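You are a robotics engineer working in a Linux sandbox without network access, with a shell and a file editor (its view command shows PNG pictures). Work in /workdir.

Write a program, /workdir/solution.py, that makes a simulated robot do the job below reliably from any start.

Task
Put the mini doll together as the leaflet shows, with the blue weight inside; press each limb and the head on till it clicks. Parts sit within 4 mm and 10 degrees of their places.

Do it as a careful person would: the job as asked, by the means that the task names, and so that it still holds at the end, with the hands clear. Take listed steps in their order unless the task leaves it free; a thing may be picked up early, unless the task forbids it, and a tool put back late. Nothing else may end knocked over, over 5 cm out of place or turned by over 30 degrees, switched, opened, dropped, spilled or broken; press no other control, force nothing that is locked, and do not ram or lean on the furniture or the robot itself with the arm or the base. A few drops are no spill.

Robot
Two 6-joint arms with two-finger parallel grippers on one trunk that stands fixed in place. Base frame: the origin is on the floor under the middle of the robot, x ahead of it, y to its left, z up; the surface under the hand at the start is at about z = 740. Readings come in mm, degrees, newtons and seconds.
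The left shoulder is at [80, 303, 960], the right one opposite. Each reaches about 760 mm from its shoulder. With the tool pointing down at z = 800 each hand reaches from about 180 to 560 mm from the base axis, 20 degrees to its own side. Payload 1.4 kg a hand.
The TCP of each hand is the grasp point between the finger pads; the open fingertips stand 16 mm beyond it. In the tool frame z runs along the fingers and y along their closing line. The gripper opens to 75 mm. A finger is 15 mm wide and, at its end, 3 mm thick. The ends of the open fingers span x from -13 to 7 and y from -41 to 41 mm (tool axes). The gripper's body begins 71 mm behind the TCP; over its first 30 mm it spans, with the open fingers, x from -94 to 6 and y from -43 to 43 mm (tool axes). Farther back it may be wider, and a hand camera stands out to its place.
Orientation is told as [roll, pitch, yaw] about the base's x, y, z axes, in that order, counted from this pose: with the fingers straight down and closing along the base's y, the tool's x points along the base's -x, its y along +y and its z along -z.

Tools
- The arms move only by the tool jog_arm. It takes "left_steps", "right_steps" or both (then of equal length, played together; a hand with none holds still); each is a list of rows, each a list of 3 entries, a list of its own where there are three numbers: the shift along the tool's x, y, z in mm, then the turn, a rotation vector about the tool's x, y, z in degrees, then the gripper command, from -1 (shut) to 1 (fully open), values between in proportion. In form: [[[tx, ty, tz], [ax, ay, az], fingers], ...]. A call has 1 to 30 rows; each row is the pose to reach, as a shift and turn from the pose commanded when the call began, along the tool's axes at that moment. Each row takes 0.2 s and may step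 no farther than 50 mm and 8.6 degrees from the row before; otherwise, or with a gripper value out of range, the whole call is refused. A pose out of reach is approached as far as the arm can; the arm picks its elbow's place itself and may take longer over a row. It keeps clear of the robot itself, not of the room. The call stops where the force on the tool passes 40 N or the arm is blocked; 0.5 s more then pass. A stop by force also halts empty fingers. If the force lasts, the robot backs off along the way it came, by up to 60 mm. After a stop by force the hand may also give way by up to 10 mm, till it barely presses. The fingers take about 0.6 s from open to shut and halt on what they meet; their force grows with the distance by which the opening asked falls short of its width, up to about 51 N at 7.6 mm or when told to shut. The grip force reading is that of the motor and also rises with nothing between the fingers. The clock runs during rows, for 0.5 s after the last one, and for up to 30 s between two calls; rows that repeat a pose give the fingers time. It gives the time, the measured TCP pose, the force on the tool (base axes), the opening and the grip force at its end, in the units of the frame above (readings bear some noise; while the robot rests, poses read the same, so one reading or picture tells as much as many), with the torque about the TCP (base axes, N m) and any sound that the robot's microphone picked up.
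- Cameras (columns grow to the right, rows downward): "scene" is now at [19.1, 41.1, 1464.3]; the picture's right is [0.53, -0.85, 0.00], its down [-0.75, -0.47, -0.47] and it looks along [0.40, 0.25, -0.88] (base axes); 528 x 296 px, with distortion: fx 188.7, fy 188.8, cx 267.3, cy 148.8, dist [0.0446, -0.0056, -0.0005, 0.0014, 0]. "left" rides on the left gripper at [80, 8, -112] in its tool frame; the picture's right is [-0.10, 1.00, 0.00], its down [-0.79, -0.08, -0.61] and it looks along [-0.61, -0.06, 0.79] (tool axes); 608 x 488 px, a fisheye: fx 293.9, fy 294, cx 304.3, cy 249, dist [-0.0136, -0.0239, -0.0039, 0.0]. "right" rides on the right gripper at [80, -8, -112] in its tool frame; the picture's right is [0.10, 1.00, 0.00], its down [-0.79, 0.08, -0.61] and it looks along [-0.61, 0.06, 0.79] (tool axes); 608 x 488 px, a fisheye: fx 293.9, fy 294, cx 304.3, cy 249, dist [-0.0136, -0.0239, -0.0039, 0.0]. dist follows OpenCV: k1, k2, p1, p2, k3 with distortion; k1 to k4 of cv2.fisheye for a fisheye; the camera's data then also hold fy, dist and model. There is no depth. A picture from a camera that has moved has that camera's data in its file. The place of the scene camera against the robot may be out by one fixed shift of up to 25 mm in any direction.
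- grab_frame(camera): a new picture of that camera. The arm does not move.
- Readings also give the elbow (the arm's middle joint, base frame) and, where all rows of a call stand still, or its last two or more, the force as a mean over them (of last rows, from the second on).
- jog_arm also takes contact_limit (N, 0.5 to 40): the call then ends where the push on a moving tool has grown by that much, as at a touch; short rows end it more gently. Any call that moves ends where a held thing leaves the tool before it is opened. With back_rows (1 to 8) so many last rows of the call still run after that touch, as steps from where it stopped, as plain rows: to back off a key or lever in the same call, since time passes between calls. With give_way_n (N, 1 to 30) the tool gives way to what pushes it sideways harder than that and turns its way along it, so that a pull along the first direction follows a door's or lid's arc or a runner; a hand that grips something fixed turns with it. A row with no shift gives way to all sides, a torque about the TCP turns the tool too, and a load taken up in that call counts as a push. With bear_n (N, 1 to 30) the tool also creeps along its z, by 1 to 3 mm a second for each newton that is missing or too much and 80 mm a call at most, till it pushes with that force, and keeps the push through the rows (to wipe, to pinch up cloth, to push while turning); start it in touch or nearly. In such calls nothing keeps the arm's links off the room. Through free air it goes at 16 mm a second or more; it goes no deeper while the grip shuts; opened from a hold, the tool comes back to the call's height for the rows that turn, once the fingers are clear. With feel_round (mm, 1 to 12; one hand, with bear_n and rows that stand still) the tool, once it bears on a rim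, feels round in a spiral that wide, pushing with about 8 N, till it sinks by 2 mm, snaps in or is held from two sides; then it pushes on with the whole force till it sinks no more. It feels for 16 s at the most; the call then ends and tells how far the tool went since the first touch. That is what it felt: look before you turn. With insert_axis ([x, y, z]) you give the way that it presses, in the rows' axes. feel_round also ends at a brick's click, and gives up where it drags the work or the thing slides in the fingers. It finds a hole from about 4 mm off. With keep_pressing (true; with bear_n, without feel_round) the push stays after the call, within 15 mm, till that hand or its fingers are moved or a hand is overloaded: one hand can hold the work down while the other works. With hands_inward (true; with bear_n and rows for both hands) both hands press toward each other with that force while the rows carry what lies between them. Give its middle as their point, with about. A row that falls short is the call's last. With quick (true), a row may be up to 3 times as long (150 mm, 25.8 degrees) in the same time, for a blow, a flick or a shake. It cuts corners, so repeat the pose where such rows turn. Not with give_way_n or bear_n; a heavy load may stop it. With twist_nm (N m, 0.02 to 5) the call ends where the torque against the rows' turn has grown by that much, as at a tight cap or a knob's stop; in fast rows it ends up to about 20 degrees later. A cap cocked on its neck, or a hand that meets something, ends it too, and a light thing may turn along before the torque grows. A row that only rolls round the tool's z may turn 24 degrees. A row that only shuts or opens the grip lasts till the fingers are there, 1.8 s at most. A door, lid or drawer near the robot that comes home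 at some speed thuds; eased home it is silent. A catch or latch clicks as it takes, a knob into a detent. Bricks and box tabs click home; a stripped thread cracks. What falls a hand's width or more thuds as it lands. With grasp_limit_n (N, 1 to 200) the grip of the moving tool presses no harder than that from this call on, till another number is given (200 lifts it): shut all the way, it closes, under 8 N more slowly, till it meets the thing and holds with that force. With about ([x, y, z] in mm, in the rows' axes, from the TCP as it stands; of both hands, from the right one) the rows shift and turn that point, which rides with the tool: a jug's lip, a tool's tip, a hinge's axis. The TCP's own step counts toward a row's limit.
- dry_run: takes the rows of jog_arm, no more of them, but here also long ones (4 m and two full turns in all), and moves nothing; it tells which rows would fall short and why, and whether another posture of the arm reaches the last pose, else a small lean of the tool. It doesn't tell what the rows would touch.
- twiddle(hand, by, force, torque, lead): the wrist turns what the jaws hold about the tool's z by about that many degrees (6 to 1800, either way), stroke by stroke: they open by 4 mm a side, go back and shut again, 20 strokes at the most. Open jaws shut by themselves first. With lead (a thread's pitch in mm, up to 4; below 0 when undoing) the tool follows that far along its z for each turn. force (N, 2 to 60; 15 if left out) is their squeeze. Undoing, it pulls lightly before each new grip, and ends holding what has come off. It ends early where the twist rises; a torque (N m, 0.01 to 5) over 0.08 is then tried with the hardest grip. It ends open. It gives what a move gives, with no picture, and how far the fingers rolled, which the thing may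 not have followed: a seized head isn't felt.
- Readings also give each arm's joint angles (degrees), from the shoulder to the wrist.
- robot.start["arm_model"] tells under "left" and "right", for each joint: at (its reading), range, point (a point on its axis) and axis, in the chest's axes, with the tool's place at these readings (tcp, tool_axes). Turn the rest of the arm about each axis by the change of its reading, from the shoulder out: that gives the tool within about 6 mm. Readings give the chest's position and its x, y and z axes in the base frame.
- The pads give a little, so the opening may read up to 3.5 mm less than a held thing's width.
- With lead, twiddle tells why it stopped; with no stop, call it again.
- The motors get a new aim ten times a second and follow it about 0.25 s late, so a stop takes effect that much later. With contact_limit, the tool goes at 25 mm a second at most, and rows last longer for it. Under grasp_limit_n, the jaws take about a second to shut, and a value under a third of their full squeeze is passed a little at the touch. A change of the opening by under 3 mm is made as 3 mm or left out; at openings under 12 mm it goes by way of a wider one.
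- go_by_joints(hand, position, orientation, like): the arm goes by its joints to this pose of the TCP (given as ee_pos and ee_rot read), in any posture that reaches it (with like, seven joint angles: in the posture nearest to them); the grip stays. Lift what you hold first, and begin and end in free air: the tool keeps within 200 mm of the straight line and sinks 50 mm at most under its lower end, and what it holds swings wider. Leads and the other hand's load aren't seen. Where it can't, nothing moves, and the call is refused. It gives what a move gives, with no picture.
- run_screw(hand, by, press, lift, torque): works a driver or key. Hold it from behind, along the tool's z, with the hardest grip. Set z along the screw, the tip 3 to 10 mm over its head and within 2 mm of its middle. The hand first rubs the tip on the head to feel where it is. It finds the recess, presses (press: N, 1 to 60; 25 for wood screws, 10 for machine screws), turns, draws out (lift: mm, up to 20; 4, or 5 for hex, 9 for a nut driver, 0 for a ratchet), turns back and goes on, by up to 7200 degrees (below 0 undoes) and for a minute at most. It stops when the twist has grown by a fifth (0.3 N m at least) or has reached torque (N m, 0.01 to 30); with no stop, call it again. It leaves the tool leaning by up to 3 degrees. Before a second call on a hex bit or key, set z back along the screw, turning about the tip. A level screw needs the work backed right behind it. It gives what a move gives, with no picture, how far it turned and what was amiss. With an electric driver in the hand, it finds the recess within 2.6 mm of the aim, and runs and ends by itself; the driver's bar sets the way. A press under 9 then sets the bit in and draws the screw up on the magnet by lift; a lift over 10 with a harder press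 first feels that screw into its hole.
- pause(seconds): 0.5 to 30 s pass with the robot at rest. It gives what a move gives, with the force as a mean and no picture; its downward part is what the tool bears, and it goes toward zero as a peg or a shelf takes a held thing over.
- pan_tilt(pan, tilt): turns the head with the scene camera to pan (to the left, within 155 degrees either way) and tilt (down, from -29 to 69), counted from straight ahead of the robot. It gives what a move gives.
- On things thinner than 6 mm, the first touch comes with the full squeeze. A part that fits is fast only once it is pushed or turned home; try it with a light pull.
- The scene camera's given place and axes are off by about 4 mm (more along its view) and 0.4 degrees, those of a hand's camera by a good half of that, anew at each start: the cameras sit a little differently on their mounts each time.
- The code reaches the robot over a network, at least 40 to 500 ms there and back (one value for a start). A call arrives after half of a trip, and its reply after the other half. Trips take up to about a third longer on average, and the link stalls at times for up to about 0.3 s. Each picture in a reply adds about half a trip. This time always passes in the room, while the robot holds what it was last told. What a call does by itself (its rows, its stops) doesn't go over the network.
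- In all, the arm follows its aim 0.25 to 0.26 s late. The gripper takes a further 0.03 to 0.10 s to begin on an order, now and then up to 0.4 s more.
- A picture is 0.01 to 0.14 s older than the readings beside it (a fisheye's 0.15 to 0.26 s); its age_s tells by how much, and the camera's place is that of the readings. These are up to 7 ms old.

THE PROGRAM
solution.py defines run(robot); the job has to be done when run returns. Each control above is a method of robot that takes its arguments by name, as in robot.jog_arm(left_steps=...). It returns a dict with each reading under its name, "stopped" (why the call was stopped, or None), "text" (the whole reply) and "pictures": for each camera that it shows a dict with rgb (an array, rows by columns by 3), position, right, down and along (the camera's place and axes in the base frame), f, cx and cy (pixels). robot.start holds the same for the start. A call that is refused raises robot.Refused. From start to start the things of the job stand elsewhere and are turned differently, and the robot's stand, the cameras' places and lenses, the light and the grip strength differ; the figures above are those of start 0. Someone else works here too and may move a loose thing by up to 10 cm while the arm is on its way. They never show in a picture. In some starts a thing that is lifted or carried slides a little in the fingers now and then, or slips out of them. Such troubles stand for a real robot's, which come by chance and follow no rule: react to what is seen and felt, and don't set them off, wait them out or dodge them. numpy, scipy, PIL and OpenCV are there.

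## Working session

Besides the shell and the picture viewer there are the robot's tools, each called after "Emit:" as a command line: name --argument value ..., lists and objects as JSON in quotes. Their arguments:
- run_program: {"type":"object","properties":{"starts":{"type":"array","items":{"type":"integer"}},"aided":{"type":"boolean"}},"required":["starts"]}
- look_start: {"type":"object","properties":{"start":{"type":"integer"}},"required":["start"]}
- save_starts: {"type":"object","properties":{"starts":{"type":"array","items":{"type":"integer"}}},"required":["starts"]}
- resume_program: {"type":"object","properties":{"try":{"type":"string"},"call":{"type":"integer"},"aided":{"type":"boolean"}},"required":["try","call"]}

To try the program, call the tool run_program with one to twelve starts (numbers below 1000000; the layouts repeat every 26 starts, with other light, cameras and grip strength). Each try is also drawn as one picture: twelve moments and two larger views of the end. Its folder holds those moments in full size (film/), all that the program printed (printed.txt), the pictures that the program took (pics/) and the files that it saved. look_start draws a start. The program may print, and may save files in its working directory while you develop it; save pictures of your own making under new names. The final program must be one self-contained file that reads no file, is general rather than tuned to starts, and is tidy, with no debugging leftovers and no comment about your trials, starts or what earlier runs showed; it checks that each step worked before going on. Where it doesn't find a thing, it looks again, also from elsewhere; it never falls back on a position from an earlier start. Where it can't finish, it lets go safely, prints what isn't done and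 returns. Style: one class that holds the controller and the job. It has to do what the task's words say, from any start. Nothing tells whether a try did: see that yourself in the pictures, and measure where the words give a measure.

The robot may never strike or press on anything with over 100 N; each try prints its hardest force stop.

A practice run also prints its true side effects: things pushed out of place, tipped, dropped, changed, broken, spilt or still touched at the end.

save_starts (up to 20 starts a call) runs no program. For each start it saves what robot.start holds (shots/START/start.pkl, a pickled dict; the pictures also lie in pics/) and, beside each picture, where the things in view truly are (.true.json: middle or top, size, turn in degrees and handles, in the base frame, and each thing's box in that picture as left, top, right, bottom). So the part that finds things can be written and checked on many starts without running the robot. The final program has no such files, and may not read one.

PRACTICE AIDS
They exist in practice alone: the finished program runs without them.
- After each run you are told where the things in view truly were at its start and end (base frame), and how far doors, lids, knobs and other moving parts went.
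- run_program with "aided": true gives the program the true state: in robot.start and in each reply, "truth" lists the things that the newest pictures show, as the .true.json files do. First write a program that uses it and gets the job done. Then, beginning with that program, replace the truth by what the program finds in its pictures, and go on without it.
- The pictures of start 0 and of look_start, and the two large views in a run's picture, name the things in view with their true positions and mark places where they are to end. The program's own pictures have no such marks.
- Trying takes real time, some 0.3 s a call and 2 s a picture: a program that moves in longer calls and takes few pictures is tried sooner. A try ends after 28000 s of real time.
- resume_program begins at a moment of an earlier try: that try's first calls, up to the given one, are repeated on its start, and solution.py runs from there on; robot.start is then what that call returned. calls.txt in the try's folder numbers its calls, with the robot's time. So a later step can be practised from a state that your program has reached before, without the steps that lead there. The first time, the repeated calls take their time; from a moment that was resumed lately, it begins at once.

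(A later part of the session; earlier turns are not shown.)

```bash
cd /workdir; cat src/c_vision.py src/d_plan.py
```

```text
# -------------------------------------------------------------------- vision

FOCAL = 294.0      # misfits are counted in pixels of a hand camera
GRID = 56          # a patch is compared with a part on so many cells squared
CELLS = np.stack(np.divmod(np.arange(GRID * GRID), GRID), 1)


def soft(x):
    return 1 / (1 + np.exp(-np.clip(x, -30, 30)))


def table_colour(rgb):
    """Median colour of the green table top, or None where too little of it shows."""
    small = cv2.blur(rgb, (5, 5))[::3, ::3].astype(float)
    green = (small[..., 1] > 1.05 * small[..., [0, 2]].max(2)) & (small[..., 1] > 50)
    if green.sum() < 500:
        return None
    return np.median(small[green] / small[green][:, 1:2], 0) * np.median(small[green][:, 1])


def camera_pose(picture):
    z = unit(picture["along"])
    x = unit(np.cross(picture["down"], z))
    pose = shift(picture["position"])
    pose[:3, :3] = np.c_[x, np.cross(z, x), z]
    return pose


def make_view(picture, table):
    """Lens data and, for each colour of the parts, how much each pixel looks like it."""
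    view = Record(focal=np.array([picture["f"], picture["fy"]]), centre=np.array([picture["cx"], picture["cy"]]),
                  lens=[*picture["dist"][3::-1], 1], rgb=picture["rgb"])
    image = (picture["rgb"] * (np.array([0.84, 1, 0.84]) * table[1] / table)).astype(np.float32)
    r, g, b = cv2.split(image)
    view.tone = cv2.merge([0.12 * (r + g + b), r - g, 0.5 * (g - b)])
    r, g, b = cv2.split(cv2.GaussianBlur(image, (0, 0), 0.7))
    red, blue = np.log((r + 4) / (g + 4)), np.log((b + 4) / (g + 4))
    light = (r + g + b) / np.float32(2.68 * table[1])
    skin = soft((red - 0.27) / 0.04) * soft((-blue - 0.14) / 0.05)
    grey = soft((0.2 - red) / 0.04) * soft((red + 0.095) / 0.02) * soft((blue + 0.28) / 0.05)
    view.like = {
        SKIN: skin,
        HAIR: np.maximum(skin, soft((red - 0.1) / 0.05) * soft((1 - light) / 0.1) * soft((-blue - 0.05) / 0.05)),
        WHITE: grey * soft((light - 0.45) / 0.08) * soft((0.12 - blue) / 0.04),
        BLUE: soft((blue - 0.03) / 0.035) * soft((-red - 0.14) / 0.04),
        TEAL: soft((-red - 0.3) / 0.035) * soft((blue + 0.2) / 0.04) * soft((0.1 - blue) / 0.04),
        HOLE: np.clip(0.3 - 0.9 * np.log(light + 0.02), 0, 3) * soft((red - 0.1) / 0.05)}
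    view.green = (soft((-red - 0.06) / 0.025) * soft((-blue - 0.04) / 0.03) * soft((red + 0.36) / 0.03)
                  * soft((light - 0.13) / 0.03))
    view.ground = np.maximum(view.green, soft((red - 0.05) / 0.015) * soft((blue - 0.01) / 0.02))
    shade = np.log(image[..., 0] + 10)
    view.rough = np.minimum(np.abs(shade - cv2.medianBlur(shade, 3)), 0.08)
    view.dark = grey * soft((0.62 - light) / 0.06)
    view.black = grey * soft((0.42 - light) / 0.05)
    return view


def project(view, p):
    """Pixels of points in the camera frame."""
    r = norm(p[..., :2])[..., None] + 1e-9
    t = np.arctan2(r, p[..., 2:])
    return view.centre + view.focal * p[..., :2] / r * np.where(t < 1.45, t * np.polyval(view.lens, t * t), 9)


def rays_of(view, uv):
    """Unit rays in the camera frame through these pixels."""
    xy = (uv - view.centre) / view.focal
    t = r = norm(xy)[..., None] + 1e-9
    for _ in range(6):
        t = r / np.polyval(view.lens, t * t)
    return np.concatenate([xy / r * np.sin(t), np.cos(t)], -1)


def in_picture(view, uv, border=1):
    inside = ((uv > border) & (uv < np.array(view.green.shape[::-1]) - 1 - border)).all(-1)
    return inside & (norm(uv - view.centre) < 301 - border)


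def sample(image, uv):
    if uv.ndim == 2:
        return sample(image, uv[:, None])[:, 0]
    uv = uv.astype(np.float32)
    return cv2.remap(image, uv[..., 0], uv[..., 1], cv2.INTER_LINEAR)


def cast_on_model(model, pose, rays):
    """Distance and colour of what the camera's rays first hit of a part."""
    eye, rays = inverse(pose)[:3, 3], rays @ pose[:3, :3]
    distance, colour = np.full(len(rays), np.inf), np.zeros(len(rays), np.uint8)
    middle = rays @ (model.middle - eye)
    near = np.flatnonzero(norm(model.middle - eye) ** 2 - middle ** 2 < model.radius ** 2)
    if len(near):
        t = middle[near, None] + np.arange(-model.radius, model.radius, 1.2)
        index = ((eye - model.corner + t[..., None] * rays[near, None]) / VOXEL).astype(int)
        index = np.clip(index, 0, np.array(model.voxels.shape) - 1)
        hits = model.voxels[index[..., 0], index[..., 1], index[..., 2]] * (t > 0)
        first = np.arange(len(near)), (hits > 0).argmax(1)
        colour[near] = hits[first]
        distance[near] = np.where(hits[first] > 0, t[first], np.inf)
    return distance, colour


def cast_on_hulls(hulls, rays):
    """Distance at which the camera's rays first enter one of these convex bodies."""
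    distance = np.full(len(rays), np.inf)
    for planes in hulls:
        slope = rays @ planes[:, :3].T + 1e-12
        t = -planes[:, 3] / slope
        enter, leave = np.where(slope < 0, t, -np.inf).max(1), np.where(slope > 0, t, np.inf).min(1)
        distance = np.where((enter < leave) & (enter > 0), np.minimum(distance, enter), distance)
    return distance


def outline(view, model, pose, around):
    """The points of a part's outline and markings that should show at this pose."""
    sight = model.point - inverse(pose)[:3, 3]
    facing1, facing2 = (sight * model.normal1).sum(1), (sight * model.normal2).sum(1)
    marking = (model.colour1 != model.colour2) & (facing1 < 0) & (facing2 < 0)
    k = np.flatnonzero(((facing1 * facing2 < 0) | marking) & (model.length > 0.15))
    facing1, facing2, marking, sight = facing1[k], facing2[k], marking[k], unit(sight[k])
    colour1, colour2, across = model.colour1[k], model.colour2[k], model.across[k]

    tangent = unit(np.cross(across, model.normal1[k] + model.normal2[k]))
    sideways = np.cross(tangent, sight)
    sideways *= np.sign((sideways * across).sum(1) * np.where((colour1 == WHITE) | (colour2 == HOLE), -1, 1))[:, None]
    outward = np.abs(facing2)[:, None] * model.normal1[k] + np.abs(facing1)[:, None] * model.normal2[k]
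    outward = unit(np.where(marking[:, None], sideways, outward))
    hole = (colour1 == HOLE) | (colour2 == HOLE)
    colour = np.where(marking, np.where(hole, HOLE, SKIN), np.where(facing1 < 0, colour1, colour2))
    length = model.length[k] * np.abs((tangent * np.cross(outward, sight)).sum(1))

    point, outward = apply(pose, model.point[k]), outward @ pose[:3, :3].T
    depth, rays = norm(point), unit(point + 1.3 * outward)
    distance, behind = np.full(len(k), np.inf), np.zeros(len(k), int)
    for other, place in [(model, pose)] + around.parts + [(m, pose @ p) for m, p in around.riders]:
        d, c = cast_on_model(other, place, rays)
        behind, distance = np.where(d < distance, c, behind), np.minimum(distance, d)
    alike = (behind == colour) | (np.isin(behind, (SKIN, HAIR, HOLE)) & np.isin(colour, (SKIN, HAIR)))
    swap = (colour == WHITE) & (behind == SKIN)
    colour, behind = np.where(swap, SKIN, colour), np.where(swap, WHITE, behind)
    outward[swap] *= -1
    frontal = -np.maximum(facing1, facing2) / depth > 0.25
    shows = np.where(marking, (distance > depth - 5) & ((behind == WHITE) | hole) & frontal,
                     (distance > depth - 1.5) & ~alike)
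    shows &= (cast_on_hulls(around.hulls, rays) > depth) & in_picture(view, project(view, point), 6)
    by_hand = cast_on_hulls([planes - [0, 0, 0, 5] for planes in around.hulls], rays[shows]) < depth[shows] + 40
    return Record(local=model.point[k][shows], point=point[shows], outward=outward[shows], colour=colour[shows],
                  behind=behind[shows], length=np.minimum(length * FOCAL / depth, 4)[shows], by_hand=by_hand)


def find_edges(view, line, reach):
    """Seeks the edge within so many pixels of each outline point; notes its plane and how sure it is."""
    sight = unit(line.point)
    steps = np.arange(-reach - 5, reach + 5.01, 0.5)
    uv = project(view, sight[:, None] + steps[:, None] * line.outward[:, None] / FOCAL)
    like = np.zeros(uv.shape[:2], np.float32)
    for colour in np.unique(line.colour):
        like[line.colour == colour] = sample(view.like[colour], uv[line.colour == colour])
    tone, inside = sample(view.tone, uv), in_picture(view, uv)
    rows, j = np.arange(len(sight)), np.arange(8, len(steps) - 8)

    def mean(values, first, last):
        return sum(values[:, j + t] for t in range(first, last + 1)) / (last - first + 1)

    change = mean(tone, -4, -2) - mean(tone, 2, 4)
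    within = mean(like, -6, -3)
    score = np.maximum(np.clip(within - mean(like, 3, 6), 0, 1) * norm(change) / (norm(change) + 10),
                       np.clip(within, 0, 1) * 0.5 * soft((norm(change) - 9) / 2)) * inside[:, j - 8] * inside[:, j + 8]
    best = (score * np.exp(-0.5 * (steps[j] / (reach + 1)) ** 2)).argmax(1)
    slope = np.einsum("ijk,ik->ij", tone[:, :-2] - tone[:, 2:], unit(change[rows, best]))
    window = j[best, None] + np.arange(-3, 4)
    window = window[rows, slope[rows[:, None], window - 1].argmax(1), None] + np.arange(-3, 4)
    slope = slope[rows[:, None], window - 1]
    slope = np.clip(slope - 0.4 * slope.max(1, keepdims=True), 0, None) + 1e-9
    line.offset = (slope * steps[window]).sum(1) / slope.sum(1)
    line.plane = line.outward - line.offset[:, None] / FOCAL * sight
    finger = np.where((line.behind == WHITE)[:, None], sample(view.black, uv), sample(view.dark, uv))
    line.clear = 1 - line.by_hand * mean(finger, 3, 8)[rows, best]
    line.sure = np.clip((score[rows, best] * line.clear - 0.15) / 0.3, 0, 1)


def fit_part(view, model, expected, spread, around, start=None, reaches=(8, 5, 3, 2, 2)):
    """Pose in the camera frame at which a part's outline lies on the picture's edges.

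    Twists are taken about the part's middle. Besides the pose, the result holds what
    the picture alone says there (information, gradient) and the share that matches.
    """
    pose = expected if start is None else start
    prior = np.linalg.inv(spread)
    anchor = apply(expected, model.middle)
    for reach in reaches:
        line = outline(view, model, pose, around)
        if len(line.point) < 8:
            return Record(pose=pose, match=0.0, shown=0.0, matched=0.0, oddness=0.0)
        find_edges(view, line, reach)
        scale = max(0.4, reach / 4)
        for power in (1, 1.5, 1.5, None):
            point, middle = apply(pose, line.local), apply(pose, model.middle)
            slope = FOCAL / norm(point)[:, None] * line.plane
            misfit = (slope * point).sum(1)
            slope = np.c_[slope, np.cross(point - middle, slope) * RAD]
            weight = line.sure * line.length / (1 + (misfit / scale) ** 2) ** (power or 1.5) / (6 * scale ** 2)
            information, gradient = slope.T @ (slope * weight[:, None]), slope.T @ (weight * misfit)
            away = twist_about(anchor, pose @ inverse(expected))
            if power:
                pose = about(middle, -np.linalg.solve(information + prior, gradient + prior @ away)) @ pose
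    shown = (line.length * np.maximum(line.clear, 0.3)).sum()
    matched = (line.sure * line.length * np.exp(-(misfit / 1.5) ** 2)).sum()
    return Record(pose=pose, information=information, gradient=gradient, shown=shown, matched=matched,
                  match=matched / (shown + 1e-9), oddness=away @ prior @ away)


def patches(view, colour, taken):
    """The free patches of a colour that the table mostly surrounds, each sampled on a grid about its centre."""
    labels = ndimage.label((view.like[HAIR if colour == SKIN else colour] > 0.5) & ~taken)[0]
    whites = ndimage.label(ndimage.binary_opening((view.like[WHITE] > 0.5) & ~taken, np.ones((3, 3))))[0]
    for k in np.flatnonzero(np.bincount(labels.ravel())[1:] > (200 if colour == SKIN else 50)) + 1:
        own = labels == k
        away, size = cv2.distanceTransform((~own).astype(np.uint8), cv2.DIST_L2, 3), np.sqrt(own.sum())
        if view.ground[(away > 2) & (away < 6)].mean() < 0.4:
            continue
        white = np.isin(whites, np.setdiff1d(whites[away < 0.3 * size], whites[away > 0.8 * size]))
        own |= np.isin(labels, np.setdiff1d(labels[ndimage.binary_dilation(white, iterations=2)],
                                            labels[away > 0.8 * size]))
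        own = ndimage.binary_fill_holes(own | white) & ~white
        patch = Record(cell=size / 16, centre=np.argwhere(own).mean(0)[::-1])
        uv = patch.centre + patch.cell * (CELLS + 0.5 - GRID / 2)
        own, white, patch.rough = (sample(cv2.GaussianBlur(x.astype(np.float32), (0, 0), 0.5 * patch.cell), uv)
                                   for x in (own, white, view.rough))
        cover = np.minimum(3, 1 / (own + white + 1e-6))
        patch.own, patch.white, patch.inner = own * cover, white * cover, own > 0.98
        yield patch


def likeness(view, model, poses, patch):
    """How well the part at these poses looks like the patch, and how far in pixels it is off centre."""
    points = apply(poses, model.cloud)
    index = np.clip((project(view, points) - patch.centre) / patch.cell + GRID / 2, 0, GRID - 1).astype(int)
    facing = (points * (model.cloud_normal @ np.swapaxes(poses[:, :3, :3], 1, 2))).sum(2) < 0
    index = (index[..., 0] * GRID + index[..., 1]) * facing
    order, rows = np.argsort(-norm(points), 1), np.arange(len(poses))[:, None]
    drawn = np.zeros((len(poses), GRID * GRID), np.uint8)
    drawn[rows, index[rows, order]] = model.cloud_colour[order]
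    drawn[:, 0] = 0
    white = drawn == WHITE
    own = (drawn > 0) & ~white
    both = (drawn > 0) @ (patch.own + patch.white) + own @ patch.own + white @ patch.white
    score = both / ((drawn > 0).sum(1) + patch.own.sum() + patch.white.sum())
    if patch.inner.sum() > 20:
        rough, hair = patch.rough[patch.inner], drawn[:, patch.inner] == HAIR
        score += 0.04 * unit(hair - hair.mean(1, keepdims=True)) @ unit(rough - rough.mean())
    return score, patch.cell * (patch.own @ CELLS / patch.own.sum() - own @ CELLS / (own.sum(1)[:, None] + 1e-9))


def guess_poses(view, camera, model, ways, patch):
    """Poses in the camera frame at which a part that lies on the table in these ways covers the patch."""
    middles, uv = apply(ways, model.middle), np.tile(patch.centre, (len(ways), 1))
    for _ in range(2):
        rays = rays_of(view, uv) @ camera[:3, :3].T
        reach = (TABLE + middles[:, 2:] - camera[2, 3]) / np.minimum(rays[:, 2:], -0.1)
        poses = inverse(camera) @ shift(camera[:3, 3] + reach * rays - middles) @ ways
        score, miss = likeness(view, model, poses, patch)
        uv = uv + miss
    return poses, score


def identify(view, camera, model, ways, patch, around, tries):
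    """The best fit of a part to the patch, if it lies in one of these ways."""
    poses, scores = guess_poses(view, camera, model, ways, patch)
    best = Record(merit=0.0)
    for _ in range(tries):
        k = scores.argmax()
        if scores[k] < 0.72:
            break
        middle, up = apply(poses[k], model.middle), camera[2, :3]
        spread = np.diag([3.0] * 3 + [4.0] * 3) ** 2
        spread[:3, :3] += 0.06 ** 2 * np.outer(middle, middle)
        spread[3:, 3:] += 10 ** 2 * np.outer(up, up)
        fit = fit_part(view, model, poses[k], spread, around, reaches=(6, 4, 3, 2))
        fit.likeness = likeness(view, model, fit.pose[None], patch)[0][0]
        fit.merit = fit.likeness + 0.4 * (fit.match - 1) - 0.004 * fit.oddness
        best = fit if fit.merit > best.merit else best
        scores[(poses[:, :3, :3] * poses[k, :3, :3]).sum((1, 2)) > 2.7] = 0
    return best


# ------------------------------------------------------ room, grasps and jobs

MAP_CORNER, MAP_CELL = np.array([-100.0, -900.0]), 10.0
MAP = np.dstack([np.moveaxis(np.indices((120, 180)), 0, 2) * MAP_CELL + MAP_CORNER, np.full((120, 180), TABLE)])
TALL = TABLE + 275      # whatever stands on the table and is no part is taken to reach so high


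def map_room(shots, balls):
    """From pictures with their cameras' poses: distances to the edge of the bare table and to tall things."""
    votes = np.zeros((2,) + MAP.shape[:2])
    for camera, view in shots:
        points, things = apply(inverse(camera), MAP), moved_balls(inverse(camera), balls)
        uv = project(view, points)
        hidden = (norm(things[:, :3]) ** 2 - (unit(points) @ things[:, :3].T) ** 2 < (things[:, 3] + 10) ** 2).any(-1)
        hidden |= (box_gap(camera[:3, 3] + (MAP - camera[:3, 3]) * (1 - 110 / (camera[2, 3] - TABLE)), STAND) < 20)
        weight = in_picture(view, uv, 4) * ~hidden * (1 - sample(view.dark, uv)) * (400 / norm(points)) ** 3
        votes += weight * (np.array([sample(view.ground, uv), sample(view.green, uv)]) - 0.5)
    under = (norm(MAP[..., None, :2] - balls[:, :2]) < balls[:, 3] + 25).any(-1)
    flat, bare = (ndimage.binary_closing((v > 0.02) | under, iterations=2) for v in votes)
    flat = ndimage.binary_opening(flat, iterations=2)
    top = np.zeros(flat.shape, np.uint8)
    if flat.any():
        cv2.fillConvexPoly(top, cv2.convexHull(np.argwhere(flat)[:, ::-1].astype(np.int32)), 1)
    tall = ndimage.binary_opening((top > 0) & ~flat & (votes[0] < 0), iterations=4)
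    tall = ndimage.binary_dilation(tall, iterations=8, mask=~flat)
    tall[-1, -1] = True
    return Record(edge=ndimage.distance_transform_edt(bare) * MAP_CELL - 5, flat=flat,
                  tall=ndimage.distance_transform_edt(~tall) * MAP_CELL - 5)


def on_map(field, points):
    index = np.moveaxis((points[..., :2] - MAP_CORNER) / MAP_CELL, -1, 0)
    return ndimage.map_coordinates(field, index.reshape(2, -1), order=1, mode="nearest").reshape(index.shape[1:])


def box_gap(points, box):
    return norm(np.maximum(np.maximum(box[0] - points, points - box[1]), 0))


def ball_gaps(balls, others, from_above=False):
    """Least gap between each set of balls and each of the others; from above, also on the way down."""
    balls, others = balls.astype(np.float32), others.astype(np.float32)
    x, y, z = (balls[..., k, None] - others[:, k] for k in range(3))
    z = np.maximum(z, 0) if from_above else z
    return (np.sqrt(x * x + y * y + z * z) - balls[..., 3:]).min(-2) - others[:, 3]


TILTS = np.arange(-32, 65, 8)
# For each kind: the opening, the point of the tool that takes it, how near the fingertips may come to
# the table, and lines through it that can be pinched (point, direction, whether it can be pressed on so).
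HOLDS = {
    "torso": (OPEN, (-2, 0, 0), 3, [((0, 0, z), (0, 0, 1), True) for z in (44, 52, 60)]),
    "head": (OPEN, (0, 0, 6), 3, [((1, 0, 38), (0, 0, 1), True)]),
    "weight": (48, (1, 0, 9), 3, [((0, 0, 73), (0, 0, 1), True)]),
    "soother": (32, (2, 0, 10), 4.5, [((0, 0, 10), (0, 0, 1), True)]),
    "leg": (50, (1, 0, 9), 3, [((44, 0, -2.4), (1, 0, 0), True), ((51, 0, -3.2), (1, 0, 0), True)]),
    **{name + " arm": (42, (1, 0, 9), 3, [((12, 0, 0), (1, 0, 0), True), ((15, 0, 0), (1, 0, 0), True),
                                          ((33, -20 * s, 0.6), (0.25, -0.97 * s, 0), False)])
       for name, s in SIDE.items()}}


def grasps_of(kind, lying):
    """Tool poses, in its own frame, that take a part which lies so on the table; their tilts; which are firm."""
    opening, pinch, floor, lines = HOLDS[kind]
    tools, tilts, firm = [], [], []
    for point, direction, is_firm in lines:
        direction = lying[:3, :3] @ direction
        if abs(direction[2]) < 0.7 and kind != "head":
            headings = azimuth(direction) + np.array([0, 180])
        elif kind == "torso":
            headings = azimuth(lying[:3, 1]) + np.add.outer([0, 180], [-12, 0, 12]).ravel()
        else:
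            headings = azimuth(lying[:3, 0]) + np.arange(0, 360, 15)
        tools.append(tool_pose(apply(lying, point), TILTS[:, None], headings).reshape(-1, 4, 4) @ shift(-np.array(pinch)))
        tilts.append(np.repeat(TILTS, len(headings)))
        firm.append(np.full(len(tools[-1]), is_firm))
    tools = np.concatenate(tools)
    fingers = moved_balls(tools, hand_balls(opening)[:FINGERS])
    tools = raised(tools, np.maximum(TABLE + floor - (fingers[..., 2] - fingers[..., 3]).min(1), 0))
    return Record(tools=inverse(lying) @ tools, tilts=np.concatenate(tilts), firm=np.concatenate(firm))


def tilt_of(tools):
    """How far the fingers lean from straight down; above 0 where the camera is underneath."""
    return np.arctan2(-tools[..., 2, 0], -tools[..., 2, 2]) / RAD


SPINS = turn(2, np.arange(0, 360, 15))
NECK = 95.3
MOUTH = shift(35.2, 0, 17.85) @ turn(1, 90)
ON_NECK = shift(0, 0, 90.0)


def list_jobs():
    """The leaflet's steps. Seats are in the torso's frame, and out is the way by which a part leaves its seat.

    Samples are typical tool poses and holds those of the hand that steadies the torso; tilts are the
    least and the best for the hand that brings the part.
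    """
    def above(z):
        return tool_pose((0, 0, z), np.array([[8], [32]]), np.arange(0, 360, 60)).reshape(-1, 4, 4)

    def limb(kind, seat, side, rank, point, tilts):
        holds = tool_pose(np.array([(0, 0, z) for z in (44, 52, 60)])[:, None, None], np.array([[56], [60]]),
                          side * np.array([78, 84, 90, 102])).reshape(-1, 4, 4)
        return Record(kind=kind, rank=rank, seats=seat[None], out=seat[:3, 0], entry=7.1, tilts=tilts, holds=holds,
                      samples=seat @ tool_pose(point, np.array(tilts), 180))

    jobs = [Record(kind="weight", rank=0, seats=raised(SPINS, 14.4), out=UP, entry=81, tilts=(-20, 16), holds=None,
                   samples=above(125))]
    jobs += [limb("leg", HIP[s], s, 1, (53, 0, 5.5), (38, 48)) for s in (1, -1)]
    jobs += [limb(name + " arm", SHOULDER[s], s, 2, (20, 0, 7), (46, 50)) for name, s in SIDE.items()]
    jobs += [Record(kind="head", rank=3, seats=ON_NECK[None], out=UP, entry=6, tilts=(-20, 16), holds=None,
                    samples=above(135)),
             Record(kind="soother", rank=4, seats=ON_NECK @ MOUTH @ SPINS, out=np.array([1.0, 0, 0]), entry=0,
                    tilts=(-90, 60), holds=None, samples=tool_pose((52, 0, 114), 66, np.array([160, 180, 200])))]
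    return jobs
```

```bash
cd /workdir; cat src/k_core.py
```

```text
# ------------------------------------------------------------------- the job

KINDS = ("torso", "head", "weight", "leg", "leg", "left arm", "right arm", "soother")
STATES = 36 + 6 * len(KINDS)
SLACK = np.array([1.3] * 3 + [0.35] * 3)       # what joint offsets leave unexplained of a hand's pose
HOVER = 60                  # height from which a hand comes down on its work
RELEASE = 20                # the weight is let go so far above its seat
MOVE_COST = {"leg": 2.5, "torso": 1.5}      # against 1 for moving any other part
SURVEY = [(210, 510, 10, 55), (340, 300, 8, 0), (340, 90, 14, -25), (450, 60, 28, -20), (460, 300, 20, 0)]
SCATTER = np.array([0.08, 0.15, 0.25, 0.25, 0.12, 0.1])    # of a joint's rest after a small move
JOINT_SETS = [np.flatnonzero(k >> np.arange(6) & 1) for k in range(1, 64)]


class Setback(Exception):
    """A step did not go as planned and has to be planned anew."""


class DollMaker:
    """Keeps one Kalman estimate of the arms' errors and the parts' poses, and works by it."""

    def __init__(self, robot):
        self.robot = robot
        self.models = build_models()
        self.covariance = np.zeros((STATES, STATES))
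        self.parts = [Record(kind=kind, model=self.models[kind], slot=slice(36 + 6 * i, 42 + 6 * i), pose=None,
                             parent=None, fit=None, last_seen=None, told_from=np.inf, index=i) for i, kind in enumerate(KINDS)]
        self.torso, self.head, self.weight = self.parts[:3]
        self.soother = self.parts[-1]
        self.hands = [Record(name=name, slot=slice(18 * i, 18 * i + 18), q=None, offsets=np.zeros(6),
                             slack=np.eye(4), asked=OPEN, bias=np.zeros(6), band=DEAD_BAND.copy(),
                             table=None, adrift=True, parked=False, index=i) for i, name in enumerate(SIDE)]
        self.jobs, self.shots, self.site, self.depth = list_jobs(), [], None, 0
        self.random = np.random.default_rng(0)
        self.room = map_room([], np.zeros((0, 4)))
        self.note(robot.start)
        for hand in self.hands:
            hand.command = forward(hand.name, hand.q)
            hand.mount = inverse(hand.command) @ camera_pose(robot.start["pictures"][hand.name])
            self.covariance[hand.slot, hand.slot] = np.diag(
                np.r_[[1.4] * 3, [2.8] * 3, SLACK, [1.6] * 3, [0.25] * 3] ** 2)

    def other(self, hand):
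        return self.hands[1 - hand.index]

    def held(self, hand):
        return next((part for part in self.parts if part.parent is hand), None)

    # -------------------------------------------------------------- estimate

    def note(self, reply):
        """Takes in the readings of a reply; the farther an arm went, the less is known of its slack."""
        for hand in self.hands:
            if hand.name + "_ee_pos" not in reply:
                continue
            roll, pitch, yaw = reply[hand.name + "_ee_rot"]
            q = backward(hand.name, shift(reply[hand.name + "_ee_pos"])
                         @ turn(2, yaw) @ turn(1, pitch) @ turn(0, roll) @ DOWN)
            if hand.q is not None:
                kept = np.exp(-norm(q - hand.q) / 120)
                k = np.arange(6, 12) + hand.slot.start
                hand.slack = pose_of(kept * twist_of(hand.slack))
                self.covariance[k] *= kept
                self.covariance[:, k] *= kept
                self.covariance[k, k] += (1 - kept ** 2) * SLACK ** 2
            hand.q = q
            hand.opening = reply[hand.name + "_grip_width"]
            hand.force = np.array(reply[hand.name + "_contact_force"])
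        return reply

    def locate(self, thing, camera=False):
        """Pose of a hand, its camera or a part, and how it moves with the estimate."""
        if thing is None:
            return np.eye(4), np.zeros((6, STATES))
        if hasattr(thing, "kind"):
            pose, moves = self.locate(thing.parent)
            pose = pose @ thing.pose
            moves[:, thing.slot] += adjoint(pose)
            return pose, moves
        tool, moves = self.where(thing), np.zeros((6, STATES))
        pose = tool @ thing.mount if camera else tool
        moves[:, thing.slot] = np.hstack([joint_twists(thing.name, thing.q + thing.offsets),
                                          adjoint(tool), adjoint(pose) * camera])
        return pose, moves

    def where(self, thing):
        if thing is None:
            return np.eye(4)
        if hasattr(thing, "kind"):
            return self.where(thing.parent) @ thing.pose
        return forward(thing.name, thing.q + thing.offsets) @ thing.slack

    def update(self, moves, information, gradient):
        """Kalman step for a measure that depends on the estimate by moves; gives the measure's change."""
        cross = self.covariance @ moves.T
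        gain = cross @ np.linalg.inv(np.eye(len(moves)) + information @ moves @ cross)
        step = -gain @ gradient
        self.covariance -= gain @ information @ cross.T
        self.covariance = (self.covariance + self.covariance.T) / 2
        for hand in self.hands:
            offsets, slack, mount = step[hand.slot].reshape(3, 6)
            hand.offsets = hand.offsets + offsets
            hand.slack, hand.mount = hand.slack @ pose_of(slack), hand.mount @ pose_of(mount)
        for part in self.known():
            part.pose = part.pose @ pose_of(step[part.slot])
        return moves @ step

    def root(self, part):
        """The part on which this one sits, if any, that sits on no other."""
        return self.root(part.parent) if part.parent in self.parts else part

    def family(self, part):
        """The part and all that sits on it."""
        return [part] + [rider for p in self.parts if p.parent is part for rider in self.family(p)]

    def within(self, part, base):
        return np.eye(4) if part is base else self.within(part.parent, base) @ part.pose

    def known(self):
        return [part for part in self.parts if self.root(part).pose is not None]

    def whole_model(self, part):
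        """The part's model with the looks and the bulk of all that sits on it."""
        members = [(p.model, self.within(p, part)) for p in self.family(part) if p is part or p is not self.weight]
        whole = Record(**vars(part.model))
        whole.cloud = np.vstack([apply(pose, m.cloud) for m, pose in members])
        whole.cloud_normal = np.vstack([m.cloud_normal @ pose[:3, :3].T for m, pose in members])
        whole.cloud_colour = np.concatenate([m.cloud_colour for m, _ in members])
        whole.hull = np.vstack([apply(pose, m.hull) for m, pose in members])
        whole.balls = np.vstack([moved_balls(pose, m.balls) for m, pose in members])
        return whole

    def forget(self, part):
        part.last_seen, part.parent, part.pose = apply(self.where(part), part.model.middle), None, None

    def loosen(self, part, mm, degrees):
        """The part may have moved by about so much (numbers or triples in its own axes)."""
        lever = adjoint(shift(part.model.middle))
        spread = np.r_[np.broadcast_to(mm, 3), np.broadcast_to(degrees, 3)]
        self.covariance[part.slot, part.slot] += lever @ np.diag(spread ** 2.0) @ lever.T

    def assume(self, part, parent, pose, mm, degrees):
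        """Starts the estimate of a part anew."""
        part.parent, part.pose = parent, pose
        self.covariance[part.slot] = self.covariance[:, part.slot] = 0
        self.loosen(part, mm, degrees)

    def hand_over(self, part, parent):
        """From now on the part rides with this hand or part, or with none."""
        (pose, moves), (base, base_moves) = self.locate(part), self.locate(parent)
        change = np.eye(STATES)
        change[part.slot] = adjoint(inverse(pose)) @ (moves - base_moves)
        self.covariance = change @ self.covariance @ change.T
        part.parent, part.pose = parent, inverse(base) @ pose

    def put_on_table(self, part):
        """Tells the estimate that the part rests on the table: in its usual way, or else on its lowest point."""
        for _ in range(2):
            pose, moves = self.locate(part)
            foot = pose @ inverse(REST[part.kind])
            spread = np.array([0.4, *[3.0 if part.kind[-3:] in ("leg", "arm") else 0.4] * 2])
            if foot[2, 2] < np.cos(22 * RAD):
                hull = apply(pose, self.whole_model(part).hull)
                foot, spread = shift(hull[hull[:, 2].argmin()]), np.array([1, np.inf, np.inf])
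            misfit = np.array([foot[2, 3] - TABLE, -foot[1, 2] / RAD, foot[0, 2] / RAD])
            information = np.diag(1 / spread ** 2)
            self.update((adjoint(shift(-foot[:3, 3])) @ moves)[2:5], information, information @ misfit)

    # --------------------------------------------------------------- looking

    def snapshot(self, hand):
        picture = self.note(self.robot.grab_frame(camera=hand.name))["pictures"][hand.name]
        colour = table_colour(picture["rgb"])
        if colour is not None:
            hand.table = colour if hand.table is None else 0.6 * hand.table + 0.4 * colour
        view = make_view(picture, hand.table if hand.table is not None else np.array([100, 120, 100.0]))
        view.hand = hand
        return view

    def camera(self, hand):
        return self.where(hand) @ hand.mount

    def surroundings(self, view, part):
        """The other parts and the hands in the frame of this view's camera, and what rides with the part."""
        to_camera = inverse(self.camera(view.hand))
        family = self.family(part)
        return Record(parts=[(p.model, to_camera @ self.where(p)) for p in self.known() if p not in family],
                      riders=[(p.model, self.within(p, part)) for p in family[1:]],
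                      hulls=[planes @ inverse(to_camera @ self.where(hand)) for hand in self.hands
                             for planes in hand_hulls(hand.opening)])

    def expectation(self, view, part):
        """Pose of the part in the camera frame; how its twist about its middle moves with the estimate, and spreads."""
        (camera, camera_moves), (pose, moves) = self.locate(view.hand, camera=True), self.locate(part)
        pose = inverse(camera) @ pose
        middle = apply(pose, part.model.middle)
        moves = adjoint(inverse(camera @ shift(middle))) @ (moves - camera_moves)
        spread = moves @ self.covariance @ moves.T + np.diag([0.3] * 3 + [0.5] * 3) ** 2
        turning = np.trace(spread[3:, 3:]) * (0.6 * part.model.radius * RAD) ** 2
        return Record(pose=pose, middle=middle, moves=moves, spread=spread,
                      wobble=np.sqrt(np.trace(spread[:3, :3]) + turning))

    def match(self, view, part, expected, tries):
        """Best fit of the part around where it is expected; several starts where that is unsure."""
        reach = np.clip(1.5 * expected.wobble * FOCAL / norm(expected.middle), 5, 30)
        reaches = [r for r in (30, 20, 13, 8, 5, 3, 2, 2) if r <= reach]
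        around = self.surroundings(view, part)
        random = np.random.default_rng(0)
        best = None
        for k in range(max(tries, int(reach / 5))):
            start = about(expected.middle, random.multivariate_normal(np.zeros(6), expected.spread) * (k > 0))
            fit = fit_part(view, part.model, expected.pose, expected.spread, around, start @ expected.pose, reaches)
            fit.merit = fit.match * min(1, fit.shown / 40) - 0.004 * fit.oddness
            if best is None or fit.merit > best.merit:
                best = fit
            if best.match > 0.8 and best.shown > 50 and best.oddness < 20:
                break
        best.good = best.match > 0.48 and best.matched > 25 and best.oddness < 45
        return best

    def absorb(self, view, part, fit):
        """Updates the estimate with a fit, allowing for what is wrong in models and lenses."""
        expected = self.expectation(view, part)
        middle = apply(fit.pose, part.model.middle)
        doubt = np.diag([0.1] * 3 + [0.3] * 3) ** 2
        doubt[:3, :3] += 0.004 ** 2 * np.outer(middle, middle)
        damping = np.linalg.inv(np.eye(6) + fit.information @ doubt)
        information, away = damping @ fit.information, twist_about(middle, expected.pose @ inverse(fit.pose))
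        away += self.update(expected.moves, information, damping @ fit.gradient + information @ away)
        part.pose = inverse(self.where(part.parent)) @ self.camera(view.hand) @ about(middle, away) @ fit.pose

    def bare(self, view, part, expected):
        """Whether the picture shows the table where the part should be."""
        points = apply(expected.pose, part.model.cloud[:200])
        uv = project(view, points)
        shows = in_picture(view, uv) & (cast_on_hulls(self.surroundings(view, part).hulls, unit(points)) > norm(points))
        return expected.wobble < 8 and (shows * sample(view.ground, uv)).mean() > 0.6

    def track(self, view, wanted, wobble):
        """Refines the known parts in the picture, nearest first; forgets a loose one that has left its place."""
        eye = self.camera(view.hand)[:3, 3]
        for part in sorted(self.known(), key=lambda p: norm(self.where(p)[:3, 3] - eye) / p.model.radius):
            expected, needed = self.expectation(view, part), part in wanted
            shows = norm(expected.middle) < 520 and in_picture(view, project(view, expected.middle), 10)
            if part.fit is None and (needed or shows) and (part.parent or expected.wobble < wobble):
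                part.fit = self.match(view, part, expected, 3 if needed else 1)
                if part.fit.good:
                    self.absorb(view, part, part.fit)
                elif part.parent is None and self.bare(view, part, expected):
                    self.forget(part)

    def recognise(self, view, patch, colour, any_way):
        """Kind and fit of the part that a patch shows best."""
        camera, best = self.camera(view.hand), Record(merit=0.0)
        for kind in {part.kind for part in self.parts if part.parent is None and part.model.colour == colour}:
            part = next(part for part in self.parts if part.kind == kind and part.parent is None)
            around, model = self.surroundings(view, part), self.whole_model(part)
            around.parts = []
            ways = ways_to_lie(kind, model, any_way and part.pose is None)
            fit = identify(view, camera, model, ways, patch, around, 4 if any_way or part.index < 2 else 1)
            fit.kind, fit.good = kind, True
            best = fit if fit.merit > best.merit else best
        return best

    def discover(self, view, any_way):
        """Tells what the patches are that no well-known part explains."""
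        sought = []
        for part in self.parts:
            if part.parent is None and part.pose is None:
                sought.append(part)
            elif part.parent is None:
                expected = self.expectation(view, part)
                doubtful = not part.fit.good if part.fit else expected.wobble >= 12
                if part in (self.torso, self.head) and part.fit and part.told_from > 250:
                    doubtful |= norm(expected.middle) < 1.1 * part.told_from
                if doubtful and in_picture(view, project(view, expected.middle), 10):
                    sought.append(part)
        if not sought:
            return
        taken = np.zeros(view.ground.shape, np.uint8)
        for part in self.known():
            if self.root(part) not in sought:
                points = apply(self.expectation(view, part).pose, part.model.cloud[:1200])
                for uv, depth in zip(project(view, points).astype(int).tolist(), norm(points)):
                    cv2.circle(taken, uv, int(1.5 + 500 / depth), 1, -1)
        fits = [self.recognise(view, patch, colour, any_way) for colour in {part.model.colour for part in sought}
                for patch in patches(view, colour, taken > 0)]
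        for fit in sorted([fit for fit in fits if fit.merit > 0.76], key=lambda f: (f.kind == "leg", -f.merit)):
            choices = [(self.misfit(view, part, fit), part.index) for part in sought if part.kind == fit.kind]
            if choices and min(choices)[0] < np.inf:
                part = self.parts[min(choices)[1]]
                sought.remove(part)
                self.accept(view, part, fit, anew=min(choices)[0] >= 30)

    def misfit(self, view, part, fit):
        """How ill a newly seen thing fits the part: under 30 it is the part at its place."""
        if part.pose is None:
            return 1000.0
        expected = self.expectation(view, part)
        if part.kind in ROUND:
            fit.pose = fit.pose @ turn(2, azimuth((inverse(fit.pose) @ expected.pose)[:3, 0]))
        away = twist_about(expected.middle, fit.pose @ inverse(expected.pose))
        spread = expected.spread + np.diag([2.0] * 3 + [5.0] * 3) ** 2
        spread[:3, :3] += 0.04 ** 2 * np.outer(expected.middle, expected.middle)
        odd = away @ np.linalg.solve(spread, away)
        if odd < 30:
            return odd
        if norm(away[:3]) > 140 or (part.fit and part.fit.good and part.fit.match > fit.match):
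            return np.inf
        return 30 + norm(away[:3]) * (1 + 30 * (part.kind == "leg"))

    def accept(self, view, part, fit, anew):
        """Takes a recognised thing into the estimate."""
        if anew:
            self.assume(part, None, self.camera(view.hand) @ fit.pose, 60, 5 if part.kind in ROUND else 25)
        if anew or not (part.fit and part.fit.good):
            self.absorb(view, part, fit)
        if anew:
            self.put_on_table(part)
        distance = norm(apply(fit.pose, part.model.middle))
        part.fit, part.told_from = fit, distance if anew else min(distance, part.told_from)

    def look(self, hand, *wanted, any_way=False):
        """Takes a picture and takes in every part in it; tells whether the wanted parts were seen."""
        view = hand.view = self.snapshot(hand)
        for part in self.parts:
            part.fit = None
        self.track(view, wanted, 12)
        self.discover(view, any_way)
        self.track(view, wanted, np.inf)
        return all(part.fit and part.fit.good for part in wanted)

    # ---------------------------------------------------------------- moving

    def joints_for(self, hand, tool):
        """The readings at which the tool truly has this pose."""
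        return backward(hand.name, tool @ inverse(hand.slack)) - hand.offsets

    def play(self, plans, **options):
        """Commands rows of joint angles, given as (hand, rows); False where the robot stopped by itself."""
        count = max(len(rows) for _, rows in plans)
        paths = [np.clip(np.vstack([backward(hand.name, hand.command), rows] + [rows[-1:]] * (count - len(rows))),
                         JOINT_LOW + 0.5, JOINT_HIGH - 0.5) for hand, rows in plans]
        while True:
            poses = [forward(hand.name, path) for (hand, _), path in zip(plans, paths)]
            steps = np.array([[twist_of(m) for m in inverse(p[:-1]) @ p[1:]] for p in poses])
            long = np.flatnonzero(((norm(steps[..., :3]) > 46) | (norm(steps[..., 3:]) > 8)).any(0))
            if not len(long):
                break
            paths = [np.insert(path, long + 1, (path[long] + path[long + 1]) / 2, 0) for path in paths]
        self.sounds = ""
        for first in range(1, len(paths[0]), 30):
            steps = {}
            for (hand, _), path in zip(plans, poses):
                twists = [twist_of(m) for m in inverse(hand.command) @ path[first:first + 30]]
                steps[hand.name + "_steps"] = [[t[:3].tolist(), t[3:].tolist(), float(2 * hand.asked / OPEN - 1)]
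                                               for t in twists]
                hand.command = path[first:first + 30][-1]
            reply = self.note(self.robot.jog_arm(**steps, **options))
            self.sounds += reply["text"]
            if reply["stopped"] or "out of reach" in reply["text"]:
                for hand, _ in plans:
                    hand.command, hand.adrift = forward(hand.name, hand.q), True
                return False
        return True

    def follow(self, hand, path, learn=True, extra=0.0):
        """Moves along a path of readings, leading each joint by its friction; in free air, learns the lag."""
        moving = np.diff(np.vstack([hand.q, path]), axis=0)
        way = np.where(np.abs(moving) > 0.01, np.sign(moving), 0)
        band = hand.band + [0, 0.5 * abs(np.sin(path[-1, 1] * RAD)), 0, 0, 0, 0]
        rows = path + hand.bias + way * (band + extra)
        done = self.play([(hand, np.vstack([rows, rows[-1:], rows[-1:]]))])
        if done and learn:
            short = np.clip(path[-1] - hand.q, -0.5, 0.5) * np.abs(way[-1])
            hand.bias = np.clip(hand.bias + 0.15 * short, -0.6, 0.6)
            hand.band = np.clip(hand.band + 0.08 * way[-1] * short, 0.1, 1.0)
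        return done

    def slide(self, hand, *goals, step=12.0, learn=True):
        """Moves the tool in straight lines through these poses."""
        poses = [self.where(hand)]
        for goal in goals:
            way = twist_of(inverse(poses[-1]) @ goal)
            poses += list(between(poses[-1], goal, int(max(norm(way[:3]), 3 * norm(way[3:])) / step) + 1))
        return self.follow(hand, self.joints_for(hand, np.array(poses[1:])), learn)

    def settle(self, hand, goal, within, point=(0, 0, 0), loose=None, tries=14):
        """Nudges the tool till this point of it is within so much of the goal, less strictly along loose."""
        weights = np.diag([1, 1, 1, 0.35, 0.35, 0.35])
        if loose is not None:
            weights[:3, :3] -= 0.6 * np.outer(loose, loose)
        extra, last = np.zeros(6), np.zeros(6)
        for _ in range(tries):
            tool = self.where(hand)
            centre = apply(tool, point)
            miss = weights @ twist_about(centre, goal @ inverse(tool))
            if norm(miss) < within:
                return True
            moves = weights @ adjoint(shift(-centre)) @ joint_twists(hand.name, hand.q + hand.offsets)
            scatter = (norm(moves.T) * SCATTER) ** 2
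            best = np.inf
            for used in JOINT_SETS:
                trial = np.zeros(6)
                trial[used] = np.linalg.lstsq(moves[:, used], miss, rcond=1e-3)[0]
                cost = norm(miss - moves @ trial) ** 2 + 0.25 * scatter[used].sum()
                if cost < best:
                    best, step = cost, trial
            before, extra = hand.q, extra * (step * last > 0)
            if not self.follow(hand, before + step * np.array([[0.3], [0.7], [1]]), False, extra - 0.1):
                break
            last = step
            extra = np.clip(extra + np.sign(step) * (before + step - hand.q), -0.2, 0.6)
        return False

    def anchor(self, hand, q):
        """Goes to these readings by joints, which also makes the commanded pose known exactly."""
        tool = forward(hand.name, q)
        r = tool @ DOWN
        angles = np.array([np.arctan2(r[2, 1], r[2, 2]), -np.arcsin(r[2, 0]), np.arctan2(r[1, 0], r[0, 0])]) / RAD
        self.note(self.robot.go_by_joints(hand=hand.name, position=tool[:3, 3].tolist(),
                                          orientation=angles.tolist(), like=np.insert(q, 2, 0).tolist()))
        hand.command, hand.bias, hand.adrift = tool, np.zeros(6), False

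    def set_grip(self, hand, opening, **options):
        hand.asked = opening
        return self.play([(hand, np.array([backward(hand.name, hand.command)] * 4))], **options)

    def loaded(self, hand, q, force, point):
        """Command at which the soft arm, standing at q, puts this force on a point."""
        moves = adjoint(shift(-point)) @ joint_twists(hand.name, q + hand.offsets)
        return q + hand.bias + moves[:3].T @ force / RAD / 1000 / STIFFNESS
```

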